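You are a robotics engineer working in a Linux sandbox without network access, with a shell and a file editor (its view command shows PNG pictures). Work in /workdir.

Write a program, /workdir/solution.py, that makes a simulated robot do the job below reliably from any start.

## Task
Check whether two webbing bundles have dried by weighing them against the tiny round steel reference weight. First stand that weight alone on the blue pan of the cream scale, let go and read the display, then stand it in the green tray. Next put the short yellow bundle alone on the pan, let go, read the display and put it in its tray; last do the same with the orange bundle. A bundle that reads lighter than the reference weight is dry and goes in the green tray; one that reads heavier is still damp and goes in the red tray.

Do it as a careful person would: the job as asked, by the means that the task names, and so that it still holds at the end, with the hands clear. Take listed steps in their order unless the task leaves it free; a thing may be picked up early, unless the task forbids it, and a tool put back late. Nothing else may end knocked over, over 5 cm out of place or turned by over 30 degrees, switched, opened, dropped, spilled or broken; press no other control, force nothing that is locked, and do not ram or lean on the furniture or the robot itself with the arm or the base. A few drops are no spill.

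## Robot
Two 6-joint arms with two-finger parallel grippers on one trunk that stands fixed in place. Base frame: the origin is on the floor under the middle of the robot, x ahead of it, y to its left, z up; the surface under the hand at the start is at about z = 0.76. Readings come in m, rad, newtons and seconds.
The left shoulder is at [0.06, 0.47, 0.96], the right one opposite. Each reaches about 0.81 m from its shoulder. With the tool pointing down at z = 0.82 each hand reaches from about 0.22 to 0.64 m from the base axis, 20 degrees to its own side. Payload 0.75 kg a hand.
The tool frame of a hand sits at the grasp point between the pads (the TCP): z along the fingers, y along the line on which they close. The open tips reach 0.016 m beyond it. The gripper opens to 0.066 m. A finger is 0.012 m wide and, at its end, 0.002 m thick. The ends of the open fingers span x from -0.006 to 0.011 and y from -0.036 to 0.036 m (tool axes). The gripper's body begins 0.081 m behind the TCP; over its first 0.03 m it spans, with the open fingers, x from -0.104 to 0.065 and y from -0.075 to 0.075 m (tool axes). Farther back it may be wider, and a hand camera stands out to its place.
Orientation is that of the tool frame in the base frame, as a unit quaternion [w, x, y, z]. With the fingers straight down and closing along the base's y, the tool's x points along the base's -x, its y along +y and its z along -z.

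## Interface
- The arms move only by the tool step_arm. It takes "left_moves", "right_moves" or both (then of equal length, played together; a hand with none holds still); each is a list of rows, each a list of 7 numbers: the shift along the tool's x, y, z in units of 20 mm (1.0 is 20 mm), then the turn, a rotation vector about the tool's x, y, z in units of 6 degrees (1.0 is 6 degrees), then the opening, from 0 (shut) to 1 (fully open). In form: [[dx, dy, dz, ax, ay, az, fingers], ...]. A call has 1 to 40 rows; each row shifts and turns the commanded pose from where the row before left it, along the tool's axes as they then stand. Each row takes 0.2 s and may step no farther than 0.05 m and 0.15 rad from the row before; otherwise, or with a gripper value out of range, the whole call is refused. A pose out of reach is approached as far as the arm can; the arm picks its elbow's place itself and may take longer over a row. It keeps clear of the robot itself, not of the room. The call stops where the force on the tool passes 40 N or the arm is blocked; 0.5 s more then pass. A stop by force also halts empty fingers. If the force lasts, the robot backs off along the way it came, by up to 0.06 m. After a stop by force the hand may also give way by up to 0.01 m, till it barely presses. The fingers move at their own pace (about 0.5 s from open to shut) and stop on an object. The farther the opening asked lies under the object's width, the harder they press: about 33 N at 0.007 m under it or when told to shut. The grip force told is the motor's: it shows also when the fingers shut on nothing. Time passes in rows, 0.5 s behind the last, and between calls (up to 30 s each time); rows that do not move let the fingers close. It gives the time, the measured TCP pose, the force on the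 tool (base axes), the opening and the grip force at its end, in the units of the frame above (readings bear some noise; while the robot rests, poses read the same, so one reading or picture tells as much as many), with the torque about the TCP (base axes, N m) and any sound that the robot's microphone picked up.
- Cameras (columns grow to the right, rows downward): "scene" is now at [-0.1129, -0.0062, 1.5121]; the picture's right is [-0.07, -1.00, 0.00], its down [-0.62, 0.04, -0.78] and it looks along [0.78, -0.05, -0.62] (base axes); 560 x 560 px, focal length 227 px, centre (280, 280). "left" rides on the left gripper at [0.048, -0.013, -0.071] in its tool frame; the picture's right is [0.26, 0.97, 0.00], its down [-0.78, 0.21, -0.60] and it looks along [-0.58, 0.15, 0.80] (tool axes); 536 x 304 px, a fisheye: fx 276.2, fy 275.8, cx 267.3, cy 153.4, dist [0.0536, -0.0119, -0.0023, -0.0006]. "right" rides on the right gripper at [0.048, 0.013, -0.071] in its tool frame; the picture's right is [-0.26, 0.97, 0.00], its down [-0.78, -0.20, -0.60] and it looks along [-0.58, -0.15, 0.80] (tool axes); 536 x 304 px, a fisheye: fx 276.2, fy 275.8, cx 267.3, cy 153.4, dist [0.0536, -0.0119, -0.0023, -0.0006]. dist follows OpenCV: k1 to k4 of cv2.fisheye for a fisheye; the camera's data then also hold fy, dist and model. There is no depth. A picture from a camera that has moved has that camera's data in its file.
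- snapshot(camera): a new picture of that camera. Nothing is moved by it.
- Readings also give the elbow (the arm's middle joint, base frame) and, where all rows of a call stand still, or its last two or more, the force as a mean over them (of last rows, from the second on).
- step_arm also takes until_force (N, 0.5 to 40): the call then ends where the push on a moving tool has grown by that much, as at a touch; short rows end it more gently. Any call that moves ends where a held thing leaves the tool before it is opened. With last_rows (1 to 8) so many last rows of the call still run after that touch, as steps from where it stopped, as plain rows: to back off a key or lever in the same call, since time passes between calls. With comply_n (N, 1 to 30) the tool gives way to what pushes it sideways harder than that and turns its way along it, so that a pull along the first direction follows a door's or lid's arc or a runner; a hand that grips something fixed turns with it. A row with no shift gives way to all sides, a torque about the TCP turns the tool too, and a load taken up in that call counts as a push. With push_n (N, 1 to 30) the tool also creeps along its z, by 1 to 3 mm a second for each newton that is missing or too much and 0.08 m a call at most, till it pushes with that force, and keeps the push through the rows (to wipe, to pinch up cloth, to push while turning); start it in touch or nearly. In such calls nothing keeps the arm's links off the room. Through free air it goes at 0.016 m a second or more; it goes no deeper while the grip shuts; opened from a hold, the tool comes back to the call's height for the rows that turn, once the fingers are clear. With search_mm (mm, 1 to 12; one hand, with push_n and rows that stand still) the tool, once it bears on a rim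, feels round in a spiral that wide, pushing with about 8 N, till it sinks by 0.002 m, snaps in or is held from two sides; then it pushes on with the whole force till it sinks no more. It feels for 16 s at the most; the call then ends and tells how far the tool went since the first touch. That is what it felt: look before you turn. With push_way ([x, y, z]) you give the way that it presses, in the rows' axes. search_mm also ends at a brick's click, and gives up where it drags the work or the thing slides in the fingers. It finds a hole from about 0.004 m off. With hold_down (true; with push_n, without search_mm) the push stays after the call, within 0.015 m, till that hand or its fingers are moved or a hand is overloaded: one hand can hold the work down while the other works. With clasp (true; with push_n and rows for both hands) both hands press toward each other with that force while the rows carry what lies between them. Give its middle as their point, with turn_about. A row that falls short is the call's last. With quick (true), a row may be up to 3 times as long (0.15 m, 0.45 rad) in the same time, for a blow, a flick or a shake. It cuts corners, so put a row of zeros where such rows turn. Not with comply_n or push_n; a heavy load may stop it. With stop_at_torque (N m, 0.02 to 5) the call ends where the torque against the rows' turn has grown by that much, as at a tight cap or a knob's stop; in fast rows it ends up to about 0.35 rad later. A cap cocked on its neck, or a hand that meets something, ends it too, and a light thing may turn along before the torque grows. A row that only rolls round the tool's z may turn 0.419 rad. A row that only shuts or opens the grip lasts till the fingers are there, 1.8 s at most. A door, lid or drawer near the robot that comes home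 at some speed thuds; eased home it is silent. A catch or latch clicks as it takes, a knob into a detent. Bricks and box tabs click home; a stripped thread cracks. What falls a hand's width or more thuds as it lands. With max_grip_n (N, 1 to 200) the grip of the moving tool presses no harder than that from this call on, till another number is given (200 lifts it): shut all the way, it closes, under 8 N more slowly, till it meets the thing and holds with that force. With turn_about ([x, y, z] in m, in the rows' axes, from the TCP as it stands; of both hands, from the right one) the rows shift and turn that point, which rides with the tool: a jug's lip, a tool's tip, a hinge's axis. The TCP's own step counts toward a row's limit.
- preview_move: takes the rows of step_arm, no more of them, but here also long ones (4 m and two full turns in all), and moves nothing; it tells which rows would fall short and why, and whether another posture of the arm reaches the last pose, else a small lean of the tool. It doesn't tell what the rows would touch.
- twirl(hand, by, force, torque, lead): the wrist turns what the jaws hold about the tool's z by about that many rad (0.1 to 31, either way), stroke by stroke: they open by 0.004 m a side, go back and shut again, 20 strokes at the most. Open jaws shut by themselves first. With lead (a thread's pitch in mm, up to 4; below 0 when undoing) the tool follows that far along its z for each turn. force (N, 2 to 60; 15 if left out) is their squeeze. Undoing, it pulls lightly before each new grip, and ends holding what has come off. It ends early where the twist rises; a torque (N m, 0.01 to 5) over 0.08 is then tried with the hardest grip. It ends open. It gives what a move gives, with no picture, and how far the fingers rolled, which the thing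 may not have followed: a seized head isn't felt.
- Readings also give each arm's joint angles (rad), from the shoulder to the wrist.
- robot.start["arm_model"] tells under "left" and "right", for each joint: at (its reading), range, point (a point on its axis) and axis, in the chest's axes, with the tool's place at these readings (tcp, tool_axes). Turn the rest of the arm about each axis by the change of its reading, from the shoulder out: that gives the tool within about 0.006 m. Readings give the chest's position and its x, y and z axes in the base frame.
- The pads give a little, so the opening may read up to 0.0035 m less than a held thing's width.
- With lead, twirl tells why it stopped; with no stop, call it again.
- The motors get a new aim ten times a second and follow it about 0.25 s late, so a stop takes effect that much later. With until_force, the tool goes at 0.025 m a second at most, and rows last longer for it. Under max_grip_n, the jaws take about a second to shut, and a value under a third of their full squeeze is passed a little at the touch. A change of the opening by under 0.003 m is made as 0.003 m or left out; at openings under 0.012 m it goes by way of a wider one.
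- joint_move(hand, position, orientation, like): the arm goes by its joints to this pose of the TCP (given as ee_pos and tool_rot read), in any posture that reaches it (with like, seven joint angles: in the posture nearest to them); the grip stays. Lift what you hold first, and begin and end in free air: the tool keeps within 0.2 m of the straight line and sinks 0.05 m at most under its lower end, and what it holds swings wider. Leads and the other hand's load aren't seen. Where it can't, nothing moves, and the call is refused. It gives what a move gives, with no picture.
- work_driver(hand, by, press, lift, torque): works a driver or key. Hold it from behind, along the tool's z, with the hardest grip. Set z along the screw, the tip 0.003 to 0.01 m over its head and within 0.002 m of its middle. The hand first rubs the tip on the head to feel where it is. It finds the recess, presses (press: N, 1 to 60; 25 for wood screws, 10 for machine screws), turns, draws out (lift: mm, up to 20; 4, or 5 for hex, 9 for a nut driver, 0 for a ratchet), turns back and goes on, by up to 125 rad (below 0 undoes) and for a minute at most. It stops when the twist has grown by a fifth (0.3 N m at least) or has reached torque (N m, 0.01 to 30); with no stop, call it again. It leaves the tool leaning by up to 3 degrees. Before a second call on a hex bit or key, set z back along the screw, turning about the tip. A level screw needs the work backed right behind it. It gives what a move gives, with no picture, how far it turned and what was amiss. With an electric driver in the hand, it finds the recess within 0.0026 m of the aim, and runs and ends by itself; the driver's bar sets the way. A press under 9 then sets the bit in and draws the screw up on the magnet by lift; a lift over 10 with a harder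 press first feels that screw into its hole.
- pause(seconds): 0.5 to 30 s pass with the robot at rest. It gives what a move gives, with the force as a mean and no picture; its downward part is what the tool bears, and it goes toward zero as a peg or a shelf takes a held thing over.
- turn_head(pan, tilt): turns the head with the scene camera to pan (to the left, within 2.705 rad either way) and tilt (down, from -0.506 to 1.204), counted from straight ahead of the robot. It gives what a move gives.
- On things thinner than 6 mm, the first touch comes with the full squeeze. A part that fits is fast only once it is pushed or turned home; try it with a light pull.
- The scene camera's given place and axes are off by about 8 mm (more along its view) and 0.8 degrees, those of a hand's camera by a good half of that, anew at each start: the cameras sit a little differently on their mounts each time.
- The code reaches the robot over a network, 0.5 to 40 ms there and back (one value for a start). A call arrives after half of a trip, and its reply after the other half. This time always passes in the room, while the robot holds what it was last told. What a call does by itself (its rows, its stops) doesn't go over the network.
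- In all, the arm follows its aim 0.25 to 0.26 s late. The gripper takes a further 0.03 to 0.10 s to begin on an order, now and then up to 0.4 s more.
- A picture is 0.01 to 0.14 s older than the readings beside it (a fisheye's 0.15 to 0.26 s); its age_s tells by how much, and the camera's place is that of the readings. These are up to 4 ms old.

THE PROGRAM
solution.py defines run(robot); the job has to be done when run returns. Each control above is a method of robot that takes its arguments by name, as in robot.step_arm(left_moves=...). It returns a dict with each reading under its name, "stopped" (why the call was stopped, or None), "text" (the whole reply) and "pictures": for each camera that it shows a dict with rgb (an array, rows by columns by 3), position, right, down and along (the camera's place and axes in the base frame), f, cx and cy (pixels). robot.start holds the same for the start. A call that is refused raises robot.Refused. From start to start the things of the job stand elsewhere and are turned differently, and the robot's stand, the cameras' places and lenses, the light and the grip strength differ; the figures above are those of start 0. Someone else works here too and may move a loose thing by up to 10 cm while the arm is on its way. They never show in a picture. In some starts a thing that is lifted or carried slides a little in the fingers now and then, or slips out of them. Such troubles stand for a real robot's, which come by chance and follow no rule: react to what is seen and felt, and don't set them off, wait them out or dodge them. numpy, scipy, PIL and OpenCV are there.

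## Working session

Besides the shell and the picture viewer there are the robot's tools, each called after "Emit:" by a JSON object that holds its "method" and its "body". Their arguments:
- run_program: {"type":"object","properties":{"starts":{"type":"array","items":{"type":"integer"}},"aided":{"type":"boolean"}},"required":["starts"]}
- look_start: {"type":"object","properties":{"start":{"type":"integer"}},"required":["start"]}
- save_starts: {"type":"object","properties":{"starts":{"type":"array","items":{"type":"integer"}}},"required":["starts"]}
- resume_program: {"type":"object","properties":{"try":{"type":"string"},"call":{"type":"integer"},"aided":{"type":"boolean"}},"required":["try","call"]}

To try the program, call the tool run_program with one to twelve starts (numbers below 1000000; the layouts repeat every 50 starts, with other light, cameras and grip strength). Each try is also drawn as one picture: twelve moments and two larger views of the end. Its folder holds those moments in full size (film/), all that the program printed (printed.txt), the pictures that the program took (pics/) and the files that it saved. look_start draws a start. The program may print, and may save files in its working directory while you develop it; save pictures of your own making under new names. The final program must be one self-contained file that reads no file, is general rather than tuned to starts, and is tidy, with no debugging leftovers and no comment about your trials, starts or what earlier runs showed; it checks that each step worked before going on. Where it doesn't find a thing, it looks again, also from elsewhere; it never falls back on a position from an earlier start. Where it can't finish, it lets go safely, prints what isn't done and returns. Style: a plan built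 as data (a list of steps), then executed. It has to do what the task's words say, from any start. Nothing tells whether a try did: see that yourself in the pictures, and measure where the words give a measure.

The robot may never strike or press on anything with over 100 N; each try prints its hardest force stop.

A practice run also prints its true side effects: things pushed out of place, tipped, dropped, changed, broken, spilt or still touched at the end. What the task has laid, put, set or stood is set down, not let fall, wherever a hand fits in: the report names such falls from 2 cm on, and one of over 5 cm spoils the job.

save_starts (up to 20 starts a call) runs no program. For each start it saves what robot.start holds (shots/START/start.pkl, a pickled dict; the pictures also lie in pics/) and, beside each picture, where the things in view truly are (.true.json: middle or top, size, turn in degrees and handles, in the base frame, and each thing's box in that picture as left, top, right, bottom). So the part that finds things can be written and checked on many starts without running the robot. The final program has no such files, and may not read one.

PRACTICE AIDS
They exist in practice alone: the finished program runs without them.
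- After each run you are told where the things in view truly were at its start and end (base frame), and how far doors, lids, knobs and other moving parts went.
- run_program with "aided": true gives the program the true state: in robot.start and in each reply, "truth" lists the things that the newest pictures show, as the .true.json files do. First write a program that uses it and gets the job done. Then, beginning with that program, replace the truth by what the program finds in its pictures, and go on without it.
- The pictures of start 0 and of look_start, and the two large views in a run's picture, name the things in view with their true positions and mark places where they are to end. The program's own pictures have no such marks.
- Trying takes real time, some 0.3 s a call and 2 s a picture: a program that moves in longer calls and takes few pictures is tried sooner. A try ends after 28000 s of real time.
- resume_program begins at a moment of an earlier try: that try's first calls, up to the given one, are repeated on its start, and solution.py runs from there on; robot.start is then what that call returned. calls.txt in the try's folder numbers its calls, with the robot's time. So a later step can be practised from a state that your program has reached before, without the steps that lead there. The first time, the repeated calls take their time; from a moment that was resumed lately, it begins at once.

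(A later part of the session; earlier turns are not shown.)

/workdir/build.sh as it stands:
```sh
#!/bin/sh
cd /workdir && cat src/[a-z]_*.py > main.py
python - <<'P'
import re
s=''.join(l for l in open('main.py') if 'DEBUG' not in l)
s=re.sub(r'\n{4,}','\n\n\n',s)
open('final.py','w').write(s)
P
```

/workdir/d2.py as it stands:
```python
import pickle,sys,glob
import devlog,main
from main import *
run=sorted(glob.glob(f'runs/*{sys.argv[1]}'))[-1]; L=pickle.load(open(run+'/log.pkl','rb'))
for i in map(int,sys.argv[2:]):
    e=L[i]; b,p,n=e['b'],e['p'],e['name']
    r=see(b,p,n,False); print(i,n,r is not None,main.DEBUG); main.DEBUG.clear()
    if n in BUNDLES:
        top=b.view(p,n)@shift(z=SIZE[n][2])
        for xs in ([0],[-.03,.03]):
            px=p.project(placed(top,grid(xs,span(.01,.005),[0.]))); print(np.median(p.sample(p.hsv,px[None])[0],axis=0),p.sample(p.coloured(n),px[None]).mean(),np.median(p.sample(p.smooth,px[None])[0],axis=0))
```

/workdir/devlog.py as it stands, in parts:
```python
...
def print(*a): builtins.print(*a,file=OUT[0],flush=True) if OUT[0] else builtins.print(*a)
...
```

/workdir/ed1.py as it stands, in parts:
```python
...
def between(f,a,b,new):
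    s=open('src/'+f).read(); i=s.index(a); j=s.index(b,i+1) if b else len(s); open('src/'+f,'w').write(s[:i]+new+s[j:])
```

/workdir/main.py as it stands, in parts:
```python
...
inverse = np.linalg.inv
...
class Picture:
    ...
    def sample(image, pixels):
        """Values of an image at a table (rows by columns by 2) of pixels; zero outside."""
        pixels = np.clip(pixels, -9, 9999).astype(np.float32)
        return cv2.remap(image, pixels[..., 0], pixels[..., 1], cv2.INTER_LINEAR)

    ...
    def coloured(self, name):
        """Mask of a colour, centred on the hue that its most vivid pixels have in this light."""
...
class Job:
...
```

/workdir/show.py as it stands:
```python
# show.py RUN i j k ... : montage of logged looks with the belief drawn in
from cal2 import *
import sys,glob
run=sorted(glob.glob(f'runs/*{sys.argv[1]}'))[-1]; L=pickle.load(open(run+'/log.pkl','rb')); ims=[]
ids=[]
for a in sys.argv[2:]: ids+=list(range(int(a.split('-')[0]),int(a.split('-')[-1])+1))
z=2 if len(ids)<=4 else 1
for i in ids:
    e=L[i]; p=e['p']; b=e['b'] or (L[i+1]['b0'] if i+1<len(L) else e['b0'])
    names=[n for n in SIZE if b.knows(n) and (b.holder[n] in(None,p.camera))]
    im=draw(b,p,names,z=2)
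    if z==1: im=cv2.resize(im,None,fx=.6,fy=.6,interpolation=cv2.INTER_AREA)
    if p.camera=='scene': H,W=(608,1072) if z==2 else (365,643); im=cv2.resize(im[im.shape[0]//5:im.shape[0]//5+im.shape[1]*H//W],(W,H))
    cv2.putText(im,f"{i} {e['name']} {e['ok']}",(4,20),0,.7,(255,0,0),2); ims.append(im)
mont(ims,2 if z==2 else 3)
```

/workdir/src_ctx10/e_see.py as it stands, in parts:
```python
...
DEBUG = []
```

```bash
cd /workdir; python an7.py | tail -3; grep -h "l move\|l trav" runs/026_start49/dev.txt | tail -24 | cut -c1-150; python d2.py 025_start42 69 70 72; python show.py 025_start42 66 69 70 72; sed -n '1,/weight: set down, scale/p' runs/026_start32/dev.txt | cut -c1-170 | tail -62
```

```text
026_start32  | l q2 [-2.49  4.62] q3 [-2.68  4.66] Fmax 25 at 0.560 stops 0 | r q2 [-3.22  5.03] q3 [-3.64  5.24] Fmax 28 at 0.561 stops 1
026_start49  | l q2 [-2.9   5.08] q3 [-3.92  3.73] Fmax 13 at 0.562 stops 0 | r q2 [-3.12  5.12] q3 [-3.54  3.76] Fmax 23 at 0.549 stops 0
026_start6  | l q2 [-3.35  5.58] q3 [-3.56  3.86] Fmax 24 at 0.552 stops 0 | r q2 [-4.02  6.04] q3 [-3.6   5.28] Fmax 31 at 0.561 stops 0
 #199 l trav [0.33  0.324 0.862] h81 t30 r-0 err [1.7 0.0 4.1] rot [0.6 0.6 -0.6] F[1.5 -1.7 3.5] op66.0
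 #201 l move [0.339 0.374 0.832] h81 t30 r-0 err [0.9 -1.4 0.6] rot [0.2 0.2 0.1] F[3.0 -3.5 6.6] op66.0
 #203 l move [0.339 0.374 0.817] h81 t30 r-0 err [-0.0 -0.1 0.2] rot [0.1 0.3 -0.3] F[3.7 -2.0 6.9] op66.0
 #205 l move [0.339 0.374 0.801] h81 t30 r-0 err [-0.1 0.1 -0.6] rot [-0.0 -0.0 0.2] F[1.1 -1.6 6.3] op66.0
 #206 l move [0.339 0.374 0.787] h81 t30 r-0 err [0.2 0.5 -1.2] rot [-0.0 0.2 0.5] F[0.4 -2.2 6.4] op66.0
 #208 l move [0.339 0.374 0.815] h81 t30 r0 err [0.6 -0.6 0.1] rot [0.1 0.2 0.1] F[-1.4 0.5 -12.4] op55.4
 #211 l trav [0.568 0.07  0.944] h-46 t30 r0 err [-0.4 2.6 -5.9] rot [0.3 1.1 0.1] F[-10.3 6.6 -0.1] op55.4
 #213 l move [0.568 0.07  0.924] h-46 t31 r0 err [-1.1 -0.0 -4.1] rot [0.1 0.5 -0.1] F[10.5 -6.3 4.4] op55.4
 #224 l move [0.566 0.072 0.931] h-46 t30 r0 err [-0.9 1.5 -1.7] rot [0.1 0.5 0.1] F[0.7 -0.8 -8.6] op66.0
 #226 l trav [0.341 0.118 0.945] h-45 t10 r0 err [2.6 1.0 1.8] rot [0.1 -0.3 -0.2] F[0.6 -0.3 3.4] op66.0
 #231 l trav [0.475 0.125 1.024] h-45 t10 r0 err [0.0 0.7 2.9] rot [-0.0 -0.4 -0.2] F[1.1 -1.1 4.5] op66.0
 #235 l trav [0.532 0.1   0.966] h-46 t30 r-0 err [2.1 0.1 6.0] rot [-0.1 -0.5 0.2] F[7.9 -5.9 3.3] op66.0
 #237 l move [0.567 0.063 0.936] h-46 t30 r-0 err [0.5 1.4 -2.0] rot [-0.2 0.1 -0.2] F[-1.9 2.0 3.4] op66.0
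 #239 l move [0.567 0.063 0.921] h-46 t30 r-0 err [0.1 -1.0 3.9] rot [0.1 -0.1 0.1] F[5.1 -4.1 7.3] op66.0
 #241 l move [0.567 0.063 0.905] h-46 t30 r-0 err [-0.1 0.4 1.0] rot [0.2 -0.3 0.0] F[4.8 -4.4 6.2] op66.0
 #242 l move [0.567 0.063 0.891] h-46 t30 r-0 err [-0.2 0.9 -0.6] rot [-0.1 0.0 -0.1] F[0.5 1.2 5.4] op66.0
 #244 l move [0.567 0.064 0.92 ] h-46 t30 r0 err [-0.5 1.1 -6.6] rot [-0.1 0.7 -0.3] F[-1.1 0.5 -11.6] op55.4
 #246 l trav [0.55  0.338 0.954] h-90 t31 r-0 err [2.0 3.1 -2.6] rot [-0.2 0.5 -0.1] F[4.6 0.8 5.3] op55.4
 #248 l trav [0.55  0.338 0.884] h-90 t31 r-0 err [0.8 1.0 -1.4] rot [-0.5 0.3 -0.2] F[5.6 0.3 4.5] op55.4
 #250 l move [0.55  0.338 0.809] h-89 t31 r0 err [-0.4 2.0 0.3] rot [-0.0 0.0 0.1] F[4.8 1.1 3.8] op55.4
 #260 l move [0.55  0.339 0.831] h-90 t32 r0 err [2.1 1.7 2.0] rot [-0.4 0.3 0.1] F[-2.1 -0.4 -8.5] op66.0
 #262 l trav [0.27 0.42 1.08] h-0 t0 r0 err [1.9 0.4 1.1] rot [0.4 -0.2 0.2] F[9.8 -2.0 3.6] op66.0
 #266 l trav [0.459 0.331 0.941] h-15 t0 r0 err [-1.3 -1.5 6.2] rot [0.3 -0.4 0.1] F[-10.0 2.3 -1.3] op66.0
 #270 l trav [0.27 0.42 1.08] h-0 t0 r0 err [2.1 0.1 0.6] rot [0.2 -0.2 0.5] F[10.6 -1.9 5.6] op66.0
69 orange False [('o', 0.016, 0.9, True)]
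[129.847   7.646 226.358] 0.0 [219.407 226.358 220.876]
[ 20.001  69.886 202.199] 0.0 [202.199 164.262 145.244]
70 orange False [('o', 0.016, 0.93, True)]
[107.869  12.296 167.003] 0.0 [160.515 167.003 158.95 ]
[ 19.774  77.07  146.815] 0.0 [146.815 116.717 101.971]
72 orange False [('o', 0.016, 0.91, True)]
[161.869   7.155 234.91 ] 0.0 [229.145 234.91  232.872]
[ 23.864  59.262 221.769] 0.0 [221.769 189.539 169.897]
 #36   look12 weight ok change [-3.9 2.1 -0.3] [0.0 1.6 -0.0] true-err [5.1 3.1 0.1] z0.811 [(0.02, 0.55)] 0.1s
   !! 37 stopped in row 7 (right hand): the held thing left the tool; the commanded pose is now the measured one []
 #37 let go [ 0.359 -0.495  0.903] h74 t34 r-1 thing [ 0.361 -0.494  0.878] tilt 2.2
 #37 r trav [ 0.535 -0.007  0.945] h44 t34 r1 err [-176.0 -488.1 -41.5] rot [-14.1 0.1 -24.8] F[3.3 -1.4 1.9] op0.0
>> setback: weight has slipped out of the fingers
 #38 r move [ 0.359 -0.495  0.943] h74 t34 r-1 err [1.7 -0.3 3.3] rot [1.1 0.2 -0.3] F[-1.3 0.6 -9.9] op0.0
 grip weight right [ 0.359 -0.497  0.785] h73 t34 r0 op56 gap16 off0 C0.7 ('scale', (), False)
 #40 r trav [ 0.345 -0.538  0.848] h75 t20 r0 err [2.5 -0.7 3.8] rot [0.8 0.1 -0.1] F[2.0 -2.8 3.1] op0.0
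 #42   look13 weight FAIL change [0.8 -1.1 -0.9] [-0.0 -0.1 0.0] true-err [-85.9 235.9 8.0] z0.772 TILT90/0 [(0.02, 0.1), (0.004, 0.35), ('side', 0.17, 0.08)] 1.0s
 #43 r trav [ 0.375 -0.525  0.855] h120 t10 r0 err [-1.4 0.2 1.1] rot [0.1 -0.0 0.5] F[-7.6 1.6 -3.2] op65.9
 #44   look14 weight FAIL change [0.2 -0.7 -0.2] [-0.0 0.2 -0.2] true-err [-85.9 235.9 8.0] z0.772 TILT90/0 [(0.02, 0.06), (0.004, 0.32), ('side', 0.17, 0.07)] 1.3s
 #45 r trav [ 0.269 -0.473  0.942] h-0 t0 r0 err [0.4 -0.1 -0.3] rot [-0.1 -0.4 0.0] F[1.9 0.3 -2.0] op65.9
 #46   look15 weight FAIL change [-12.0 5.3 1.7] [0.2 0.5 0.1] true-err [-446.0 730.0 -752.0] z0.772 TILT90/0 [('y', 0.016, 0.83, True), (0.004, 0.32), ('side', 0.08, 0.0
 #47 r trav [ 0.27 -0.42  1.08] h-0 t0 r0 err [-2.6 -0.2 -2.1] rot [-0.2 0.1 -0.2] F[-5.5 -0.9 -9.3] op65.9
 #51 r trav [ 0.443 -0.598  0.942] h-15 t0 r0 err [-1.8 3.1 3.1] rot [0.1 -0.4 0.0] F[-11.3 3.8 -2.0] op65.9
 #52   look17 weight ok change [467.6 -723.0 777.2] [-1.6 -90.4 -1.5] true-err [-0.4 11.6 -0.0] z0.772 TILT90/89 [('y', 0.016, 0.89, True), (0.004, 0.34), ('side', 0.37, 
 #53 r trav [ 0.448 -0.684  0.847] h-90 t10 r0 err [0.4 1.3 -0.0] rot [0.1 0.3 0.1] F[1.9 -0.7 5.8] op65.9
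 #54   look18 weight ok change [1.0 0.6 -6.1] [5.8 -0.4 0.4] true-err [-0.0 10.9 -0.0] z0.772 TILT90/89 [('side', 0.63, 1.16)] 0.5s
 #56   look19 weight ok change [-0.2 -0.3 -0.1] [0.8 0.1 0.0] true-err [-0.0 10.7 -0.0] z0.772 TILT90/89 [('side', 0.68, 1.23)] 0.4s
 grip weight right [ 0.446 -0.717  0.782] h-89 t28 r-0 op54 gap7 off10 C20.9 ('bench', ('left', 'right'), True)
 #57 r trav [ 0.445 -0.669  0.856] h-89 t28 r-0 err [-1.0 0.6 0.1] rot [-0.0 0.2 0.3] F[1.6 0.4 4.5] op65.9
 #59   look20 weight ok change [-0.6 -2.3 2.0] [-0.3 0.3 0.1] true-err [0.2 10.2 -0.0] z0.772 TILT90/90 [('side', 0.69, 1.1)] 0.5s
 #60 r move [ 0.446 -0.718  0.826] h-89 t28 r0 err [-0.0 0.1 0.5] rot [-0.2 0.3 0.2] F[-13.0 6.8 3.7] op53.9
 #61   look21 weight ok change [-0.8 -3.6 -2.9] [0.3 -0.6 -0.1] true-err [0.4 8.6 -0.0] z0.772 TILT90/90 [('side', 0.68, 1.33)] 0.4s
 #62 r move [ 0.446 -0.719  0.811] h-88 t28 r0 err [1.6 -0.0 0.6] rot [-0.2 -0.4 -0.3] F[-6.9 4.8 4.6] op53.9
 #63   look22 weight ok change [-1.2 -1.1 0.1] [-0.1 0.0 -0.0] true-err [0.3 8.2 -0.0] z0.772 TILT90/90 [('side', 0.63, 1.38)] 0.5s
 #64 r move [ 0.446 -0.72   0.795] h-88 t28 r0 err [-0.2 0.4 0.5] rot [-0.1 -0.3 -0.3] F[4.7 -0.6 5.2] op53.9
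 #65 r move [ 0.446 -0.72   0.788] h-88 t28 r0 err [0.2 -0.9 0.8] rot [-0.0 -0.2 -0.5] F[-12.6 6.5 5.7] op53.9
 #70 touch err -1.3 F[-1.2 0.7 -0.6]
 #72 r move [ 0.448 -0.72   0.809] h-87 t28 r0 err [0.0 1.1 0.4] rot [-0.1 0.2 0.6] F[1.7 -2.4 -10.2] op39.2
 #73   look23 weight FAIL change [0.0 0.0 0.0] [-0.0 -0.0 0.0] true-err [-1.7 9.3 -0.7] z0.803 TILT91/90  0.0s
 #75 r trav [ 0.369 -0.554  0.834] h46 t28 r0 err [-0.6 0.7 -2.2] rot [-0.3 0.1 -0.2] F[2.7 -2.6 5.3] op39.2
 #76   look24 weight FAIL change [0.0 0.0 0.0] [-0.0 -0.0 0.0] true-err [4.3 0.7 0.5] z0.824 TILT89/88  0.1s
 #77 r move [ 0.369 -0.554  0.814] h46 t28 r0 err [-0.5 0.9 0.1] rot [-0.2 -0.0 -0.1] F[2.0 -2.6 5.2] op39.2
 #89 touch err -0.0 F[-1.3 -0.1 0.2]
 #89 let go [ 0.371 -0.554  0.78 ] h45 t28 r-0 thing [ 0.36  -0.539  0.772] tilt 89.8
 #91 r move [ 0.372 -0.554  0.814] h45 t29 r-0 err [0.4 -0.8 0.3] rot [0.1 0.1 -0.5] F[-0.5 0.9 -9.3] op54.2
 #92   look25 weight ok change [1.7 -2.4 -2.8] [0.1 0.1 -0.2] true-err [5.3 2.2 0.0] z0.772 TILT90/89 [('y', 0.016, 0.81, True), ('side', 0.54, 0.93)] 0.7s
 grip weight right [ 0.377 -0.553  0.777] h-45 t-41 r-0 op52 gap14 off5 C1.0 ('scale', (), False)
 #93 r trav [ 0.375 -0.542  0.855] h-75 t-10 r0 err [-1.8 0.7 0.1] rot [0.1 0.0 -0.2] F[-7.3 3.4 -3.7] op54.2
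 #95   look26 weight ok change [0.1 -0.9 -5.6] [0.3 -0.9 0.1] true-err [5.3 2.2 0.0] z0.772 TILT90/89 [('y', 0.016, 0.19, True), ('side', 0.51, 0.89)] 0.7s
 #97   look27 weight ok change [0.3 -1.1 -0.4] [0.3 -0.0 0.1] true-err [5.5 2.4 0.0] z0.772 TILT90/89 [('side', 0.54, 0.96)] 0.5s
 grip weight right [ 0.377 -0.553  0.777] h-45 t-41 r-0 op52 gap14 off5 C1.0 ('scale', (), False)
 #98 r trav [ 0.359 -0.535  0.851] h-45 t-41 r-0 err [-0.2 -0.0 3.4] rot [0.0 -0.7 0.0] F[-7.7 3.7 0.8] op66.0
 #100   look28 weight ok change [-1.2 -0.0 -1.1] [0.4 -0.0 -0.2] true-err [5.4 2.5 0.0] z0.772 TILT90/89 [('side', 0.5, 0.99)] 0.6s
 #101 r move [ 0.377 -0.553  0.821] h-45 t-41 r-0 err [0.4 -0.8 1.2] rot [0.1 -0.6 -0.0] F[-14.7 7.0 3.3] op52.0
 #102   look29 weight ok change [-0.4 1.8 0.5] [0.8 -0.2 0.1] true-err [5.5 2.7 0.0] z0.772 TILT90/90 [('side', 0.48, 0.79)] 0.5s
 #103 r move [ 0.377 -0.553  0.806] h-44 t-41 r0 err [0.5 -1.3 0.5] rot [0.0 -0.3 0.3] F[-11.0 4.8 4.1] op52.0
 #104   look30 weight ok change [0.0 -1.0 0.8] [-0.8 0.2 0.1] true-err [5.5 2.6 0.0] z0.772 TILT90/89 [('side', 0.54, 0.98)] 0.5s
 #105 r move [ 0.377 -0.553  0.79 ] h-45 t-41 r-0 err [-1.0 -0.7 -0.2] rot [0.2 0.1 -0.0] F[3.3 -1.6 5.4] op52.0
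 #106 r move [ 0.377 -0.553  0.783] h-45 t-41 r-0 err [0.2 0.0 -0.4] rot [0.2 0.4 0.0] F[-14.1 4.7 5.6] op52.0
 #111 touch err -1.3 F[-7.7 3.1 -0.8]
 #113 r move [ 0.377 -0.553  0.804] h-44 t-41 r0 err [-0.8 -0.4 -0.5] rot [0.1 0.0 -0.2] F[11.8 -4.5 -9.6] op22.9
 #114   look31 weight FAIL change [-0.0 -0.0 0.0] [-0.0 0.0 -0.0] true-err [3.6 1.2 0.5] z0.801 TILT90/90  0.0s
 #116 r trav [ 0.563 -0.011  0.943] h16 t49 r-1 err [-2.3 -0.7 -5.2] rot [0.2 0.9 0.5] F[0.2 0.0 3.3] op22.9
 #117   look32 weight FAIL change [-0.0 -0.0 0.0] [-0.0 0.0 -0.0] true-err [2.3 -2.2 -4.2] z0.938  0.0s
 #118 r move [ 0.563 -0.011  0.923] h16 t49 r-1 err [-1.6 0.2 -4.0] rot [-0.2 0.4 0.1] F[5.1 8.5 3.5] op22.9
 #129 touch err -3.5 F[-0.8 -2.1 -3.1]
 #129 let go [ 0.563 -0.009  0.888] h16 t49 r-1 thing [ 0.565 -0.008  0.864] tilt 0.6
 #131 r move [ 0.563 -0.01   0.938] h16 t49 r-1 err [-0.8 -1.0 -1.3] rot [0.2 0.4 0.4] F[-2.6 -4.3 -8.8] op51.8
 #132   look33 weight ok change [0.3 -1.2 0.6] [-1.5 -1.0 -0.8] true-err [5.1 0.3 0.0] z0.884 [(0.02, 0.52)] 0.1s
>> weight: set down, scale
```

View /workdir/v/m.png

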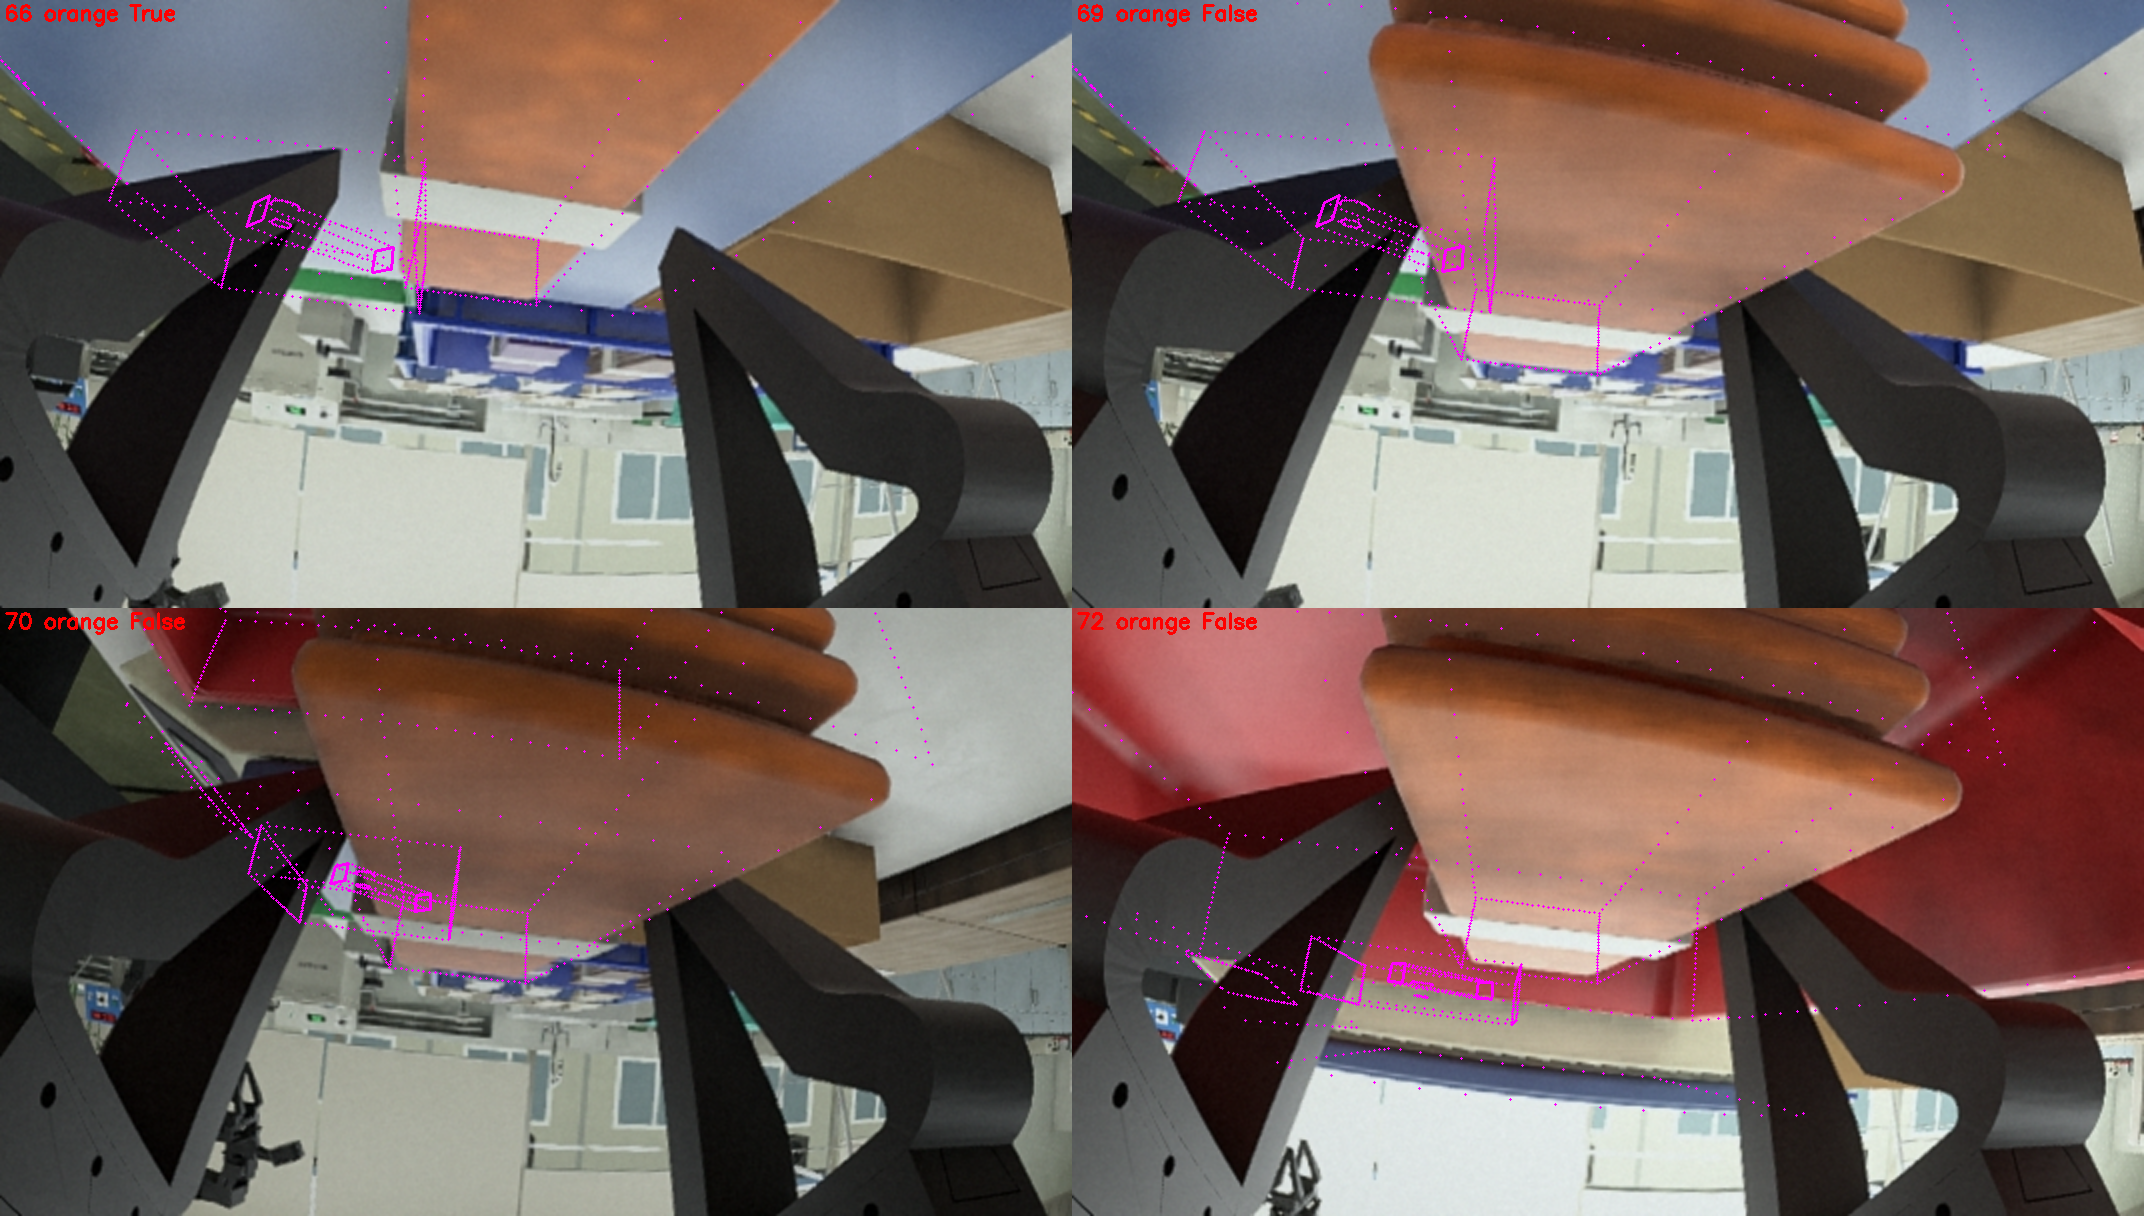

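```bash
cd /workdir && python - <<'P'
from ed1 import *
between('e_see.py','''    _, saturation, value = np.median(picture.sample(picture.hsv, on)[0], axis=0)
''','''    found = face @ inverse(top)
''','''    (_, saturation, value), webbing = (np.median(picture.sample(picture.hsv, pixels)[0], axis=0) for pixels in (on, beside))
    white = saturation < 80 and value > 0.6 * webbing[2]
    sheen = belief.holder[name] and webbing[1] > saturation + 25  # seen along its top, a held bundle looks pale
    DEBUG.append((name[0], reach, round(float(match), 2), bool(white)))
    if match < 0.5 or not white or not (sheen or picture.sample(picture.coloured(name), beside).mean() > 0.25):
        return None, 0.0
''')
P
./build.sh; python d2.py 025_start42 69 70 71 72 73 74 | grep orange
cat > x_cross.py <<'P'
import sys
sys.path.insert(0, '/workdir')
import devlog, main, random
def run(robot):
    R=main.Job.read; R=getattr(R,'orig',R)
    mode=random.Random(str(robot.start['left_ee_pos'])).choice(['swap','swap','dry','damp'])
    def read(self,name):
        R(self,name)
        if name!='weight': self.grams[name]={'swap':{'yellow':160,'orange':72},'dry':{'yellow':72,'orange':80},'damp':{'yellow':150,'orange':160}}[mode][name]
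    read.orig=R; main.Job.read=read
    print('pretend:',mode)
    devlog.run(robot)
P
cp x_cross.py solution.py
```

```text
69 orange True [('o', 0.016, 0.9, True)]
70 orange True [('o', 0.016, 0.93, True)]
71 orange True [('o', 0.016, 0.7, True)]
72 orange True [('o', 0.016, 0.91, True)]
73 orange True [('o', 0.016, 0.63, True)]
74 orange True [('o', 0.016, 0.72, True)]
```

Emit:
{"method": "run_program", "body": {"starts": [0,9,38,43,12,40], "aided": true}}

```text
start 0: the program ran to its end; ended at 1357 s after 671 calls; force stops 0; side effects: none; picture: runs/027_start0/film.png
truly, at the start (base frame, m): check weight middle [0.365, -0.493, 0.78], turned 110.0 degrees; counting scale pan top [0.58, 0.043, 0.864], turned -90.0 degrees; green pass tray top [0.45, -0.28, 0.764], turned 90.0 degrees; webbing bundle middle [0.475, -0.455, 0.772], turned 170.0 degrees; webbing bundle middle [0.35, 0.32, 0.775], turned 90.0 degrees; red reject tray top [0.52, 0.33, 0.764], turned 90.0 degrees; counting scale tare button middle [0.383, -0.047, 0.829], slid to -0.0 (shut 0.0, open 0.004); counting scale middle [0.525, 0.043, 0.812], turned -90.0 degrees; pass tray middle [0.45, -0.28, 0.79], turned 90.0 degrees
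truly, at the end (base frame, m): check weight middle [0.457, -0.201, 0.784], turned 141.0 degrees; counting scale pan top [0.58, 0.043, 0.864], turned -90.0 degrees; green pass tray top [0.453, -0.278, 0.764], turned 90.0 degrees; webbing bundle middle [0.556, 0.342, 0.776], turned 43.0 degrees; webbing bundle middle [0.539, 0.341, 0.804], turned -136.0 degrees; red reject tray top [0.535, 0.327, 0.764], turned 89.0 degrees; pass tray middle [0.453, -0.278, 0.79], turned 90.0 degrees; reject tray middle [0.535, 0.327, 0.79], turned 89.0 degrees
truly, parts that move: counting scale tare button slides from 0 (shut) to 4 (open) mm: -0 at the start, -0 to -0 on the way, -0 at the end
pretend: damp
weight: set down, scale
weight: reads 100 g
weight: set down, green
yellow: set down, scale
yellow: reads 72 g
yellow: set down, red
orange: set down, scale
orange: reads 160 g
orange: set down, red
orange: set down, red
Stopped: yellow is not to be seen. Not done: finish
calls 671 pictures 230 time 1356.5

start 9: the program ran to its end; ended at 790 s after 432 calls; force stops 0; side effects: none; picture: runs/027_start9/film.png
truly, at the start (base frame, m): check weight middle [0.397, -0.499, 0.78], turned 85.0 degrees; counting scale pan top [0.58, 0.042, 0.864], turned -90.0 degrees; green pass tray top [0.45, -0.28, 0.764], turned 90.0 degrees; webbing bundle middle [0.512, -0.492, 0.772], turned -85.0 degrees; webbing bundle middle [0.314, 0.389, 0.775], turned -89.0 degrees; red reject tray top [0.52, 0.33, 0.764], turned 90.0 degrees; counting scale tare button middle [0.383, -0.048, 0.829], slid to -0.0 (shut 0.0, open 0.004); counting scale middle [0.525, 0.042, 0.812], turned -90.0 degrees; pass tray middle [0.45, -0.28, 0.79], turned 90.0 degrees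; reject tray middle [0.52, 0.33, 0.79], turned 90.0 degrees
truly, at the end (base frame, m): check weight middle [0.448, -0.19, 0.784], turned 132.0 degrees; counting scale pan top [0.58, 0.043, 0.864], turned -90.0 degrees; green pass tray top [0.458, -0.269, 0.764], turned 89.0 degrees; webbing bundle middle [0.537, 0.349, 0.776], turned -134.0 degrees; webbing bundle middle [0.49, -0.274, 0.779], turned -108.0 degrees; red reject tray top [0.523, 0.33, 0.764], turned 90.0 degrees; pass tray middle [0.458, -0.269, 0.79], turned 89.0 degrees; reject tray middle [0.523, 0.33, 0.79], turned 90.0 degrees
truly, parts that move: counting scale tare button slides from 0 (shut) to 4 (open) mm: -0 at the start, -0 to -0 on the way, -0 at the end
pretend: swap
weight: set down, scale
weight: reads 100 g
weight: set down, green
yellow: set down, scale
yellow: reads 72 g
yellow: set down, red
orange: set down, scale
orange: reads 160 g
setback: the right hand met something on its way down
setback: orange has shifted in the fingers on its way down
orange: set down, green
Done: weight in the green tray, yellow in the red tray, orange in the green tray
calls 432 pictures 119 time 790.3

start 38: the program ran to its end; ended at 905 s after 503 calls; force stops 0; side effects: none; picture: runs/027_start38/film.png
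truly, at the start (base frame, m): check weight middle [0.399, -0.533, 0.78], turned 64.0 degrees; counting scale pan top [0.58, -0.008, 0.864], turned -90.0 degrees; green pass tray top [0.45, -0.33, 0.764], turned 90.0 degrees; webbing bundle middle [0.491, -0.542, 0.772], turned 95.0 degrees; webbing bundle middle [0.345, 0.333, 0.775], turned 83.0 degrees; red reject tray top [0.52, 0.28, 0.764], turned 90.0 degrees; counting scale tare button middle [0.383, -0.098, 0.829], slid to -0.0 (shut 0.0, open 0.004); counting scale middle [0.525, -0.008, 0.812], turned -90.0 degrees; pass tray middle [0.45, -0.33, 0.79], turned 90.0 degrees; reject tray middle [0.52, 0.28, 0.79], turned 90.0 degrees; webbing bundle middle [0.679, -0.33, 0.864], turned 92.0 degrees; webbing bundle middle [0.679, -0.33, 0.784], turned 90.0 degrees
truly, at the end (base frame, m): check weight middle [0.454, -0.231, 0.784], turned 96.0 degrees; counting scale pan top [0.58, -0.008, 0.864], turned -90.0 degrees; green pass tray top [0.458, -0.319, 0.764], turned 89.0 degrees; webbing bundle middle [0.538, 0.297, 0.776], turned 46.0 degrees; webbing bundle middle [0.566, -0.014, 0.879], turned -121.0 degrees; red reject tray top [0.523, 0.279, 0.764], turned 90.0 degrees; pass tray middle [0.458, -0.319, 0.79], turned 89.0 degrees; reject tray middle [0.523, 0.279, 0.79], turned 90.0 degrees; counting scale tare button middle [0.383, -0.098, 0.829], slid to -0.0 (shut 0.0, open 0.004)
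truly, parts that move: counting scale tare button slides from 0 (shut) to 4 (open) mm: -0 at the start, -0 to -0 on the way, -0 at the end
pretend: swap
weight: set down, scale
weight: reads 100 g
weight: set down, green
yellow: set down, scale
yellow: reads 72 g
yellow: set down, red
orange: set down, scale
orange: reads 160 g
setback: orange has shifted in the fingers on its way down
setback: orange has shifted in the fingers on its way down
setback: orange has shifted in the fingers on its way down
setback: orange has shifted in the fingers on its way down
setback: orange has shifted in the fingers on its way down
Stopped: orange does not stay in its place. Not done: sort orange; finish
calls 503 pictures 141 time 905.1

start 43: the program ran to its end; ended at 553 s after 319 calls; force stops 0; side effects: none; picture: runs/027_start43/film.png
truly, at the start (base frame, m): check weight middle [0.322, -0.419, 0.78], turned -168.0 degrees; counting scale pan top [0.58, 0.092, 0.864], turned -90.0 degrees; green pass tray top [0.45, -0.23, 0.764], turned 90.0 degrees; webbing bundle middle [0.479, -0.441, 0.772], turned 121.0 degrees; webbing bundle middle [0.318, 0.397, 0.775], turned 92.0 degrees; red reject tray top [0.52, 0.38, 0.764], turned 90.0 degrees; counting scale tare button middle [0.383, 0.002, 0.829], slid to -0.0 (shut 0.0, open 0.004); pass tray middle [0.45, -0.23, 0.79], turned 90.0 degrees; counting scale middle [0.525, 0.092, 0.812], turned -90.0 degrees; webbing bundle middle [0.679, -0.23, 0.864], turned 92.0 degrees; reject tray middle [0.52, 0.38, 0.79], turned 90.0 degrees
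truly, at the end (base frame, m): check weight middle [0.43, -0.151, 0.784], turned -167.0 degrees; counting scale pan top [0.58, 0.092, 0.864], turned -90.0 degrees; green pass tray top [0.45, -0.229, 0.764], turned 90.0 degrees; webbing bundle middle [0.499, 0.369, 0.776], turned 75.0 degrees; webbing bundle middle [0.517, 0.109, 0.879], turned 90.0 degrees; red reject tray top [0.521, 0.38, 0.764], turned 90.0 degrees; reject tray middle [0.521, 0.38, 0.79], turned 90.0 degrees; pass tray middle [0.45, -0.229, 0.79], turned 90.0 degrees; block weight middle [0.39, -0.75, 0.81], turned 90.0 degrees; webbing bundle middle [0.649, -0.535, 0.864], turned 88.0 degrees
truly, parts that move: counting scale tare button slides from 0 (shut) to 4 (open) mm: -0 at the start, -0 to -0 on the way, -0 at the end
pretend: swap
weight: set down, scale
weight: reads 100 g
weight: set down, green
yellow: set down, scale
yellow: reads 72 g
yellow: set down, red
orange: set down, scale
orange: reads 160 g
setback: no hand can take orange from where it lies
setback: no hand can take orange from where it lies
setback: no hand can take orange from where it lies
setback: no hand can take orange from where it lies
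setback: no hand can take orange from where it lies
setback: no hand can take orange from where it lies
setback: no hand can take orange from where it lies
setback: no hand can take orange from where it lies
setback: no hand can take orange from where it lies
setback: no hand can take orange from where it lies
setback: no hand can take orange from where it lies
setback: no hand can take orange from where it lies
Stopped: no hand can take orange from where it lies. Not done: sort orange; finish
calls 319 pictures 88 time 553.3

start 12: the program ran to its end; ended at 982 s after 520 calls; force stops 0; side effects: none; picture: runs/027_start12/film.png
truly, at the start (base frame, m): check weight middle [0.329, -0.503, 0.78], turned -143.0 degrees; counting scale pan top [0.58, -0.008, 0.864], turned -90.0 degrees; green pass tray top [0.45, -0.33, 0.764], turned 90.0 degrees; webbing bundle middle [0.463, -0.541, 0.772], turned 121.0 degrees; webbing bundle middle [0.35, 0.27, 0.775], turned 90.0 degrees; red reject tray top [0.52, 0.28, 0.764], turned 90.0 degrees; counting scale tare button middle [0.383, -0.098, 0.829], slid to -0.0 (shut 0.0, open 0.004); pass tray middle [0.45, -0.33, 0.79], turned 90.0 degrees; counting scale middle [0.525, -0.008, 0.812], turned -90.0 degrees; webbing bundle middle [0.679, -0.33, 0.864], turned 92.0 degrees; reject tray middle [0.52, 0.28, 0.79], turned 90.0 degrees; webbing bundle middle [0.679, -0.33, 0.784], turned 90.0 degrees; webbing bundle middle [0.649, -0.635, 0.864], turned 88.0 degrees
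truly, at the end (base frame, m): check weight middle [0.451, -0.241, 0.784], turned -133.0 degrees; counting scale pan top [0.58, -0.007, 0.864], turned -90.0 degrees; green pass tray top [0.458, -0.318, 0.764], turned 89.0 degrees; webbing bundle middle [0.537, 0.293, 0.776], turned 43.0 degrees; webbing bundle middle [0.575, -0.099, 0.879], turned 0.0 degrees; red reject tray top [0.521, 0.28, 0.764], turned 90.0 degrees; pass tray middle [0.458, -0.318, 0.79], turned 89.0 degrees; reject tray middle [0.521, 0.28, 0.79], turned 90.0 degrees; counting scale tare button middle [0.383, -0.097, 0.829], slid to -0.0 (shut 0.0, open 0.004)
truly, parts that move: counting scale tare button slides from 0 (shut) to 4 (open) mm: -0 at the start, -0 to -0 on the way, -0 at the end
pretend: swap
weight: set down, scale
weight: reads 100 g
weight: set down, green
yellow: set down, scale
yellow: reads 72 g
yellow: set down, red
orange: set down, scale
orange: reads 160 g
setback: the right hand met something on its way down
setback: the right hand met something on its way down
setback: orange has shifted in the fingers on its way down
setback: orange has shifted in the fingers on its way down
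setback: orange has shifted in the fingers on its way down
setback: orange has shifted in the fingers on its way down
Stopped: orange does not stay in its place. Not done: sort orange; finish
calls 520 pictures 144 time 982.4

start 40: the program ran to its end; ended at 614 s after 350 calls; force stops 0; side effects: none; picture: runs/027_start40/film.png
truly, at the start (base frame, m): check weight middle [0.346, -0.489, 0.78], turned -106.0 degrees; counting scale pan top [0.58, -0.008, 0.864], turned -90.0 degrees; green pass tray top [0.45, -0.33, 0.764], turned 90.0 degrees; webbing bundle middle [0.475, -0.505, 0.772], turned 170.0 degrees; webbing bundle middle [0.326, 0.293, 0.775], turned 100.0 degrees; red reject tray top [0.52, 0.28, 0.764], turned 90.0 degrees; pass tray middle [0.45, -0.33, 0.79], turned 90.0 degrees; counting scale tare button middle [0.383, -0.098, 0.829], slid to -0.0 (shut 0.0, open 0.004); counting scale middle [0.525, -0.008, 0.812], turned -90.0 degrees; webbing bundle middle [0.679, -0.33, 0.864], turned 92.0 degrees; webbing bundle middle [0.679, -0.33, 0.784], turned 90.0 degrees
truly, at the end (base frame, m): check weight middle [0.444, -0.254, 0.784], turned -80.0 degrees; counting scale pan top [0.58, -0.008, 0.864], turned -90.0 degrees; green pass tray top [0.456, -0.327, 0.764], turned 89.0 degrees; webbing bundle middle [0.533, 0.314, 0.776], turned 44.0 degrees; webbing bundle middle [0.472, -0.328, 0.779], turned 59.0 degrees; red reject tray top [0.522, 0.28, 0.764], turned 90.0 degrees; pass tray middle [0.456, -0.327, 0.79], turned 89.0 degrees; counting scale tare button middle [0.383, -0.098, 0.829], slid to -0.0 (shut 0.0, open 0.004); reject tray middle [0.522, 0.28, 0.79], turned 90.0 degrees
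truly, parts that move: counting scale tare button slides from 0 (shut) to 4 (open) mm: -0 at the start, -0 to -0 on the way, -0 at the end
pretend: swap
weight: set down, scale
weight: reads 100 g
weight: set down, green
yellow: set down, scale
yellow: reads 72 g
yellow: set down, red
orange: set down, scale
orange: reads 160 g
orange: set down, green
Done: weight in the green tray, yellow in the red tray, orange in the green tray
calls 350 pictures 95 time 613.9
```

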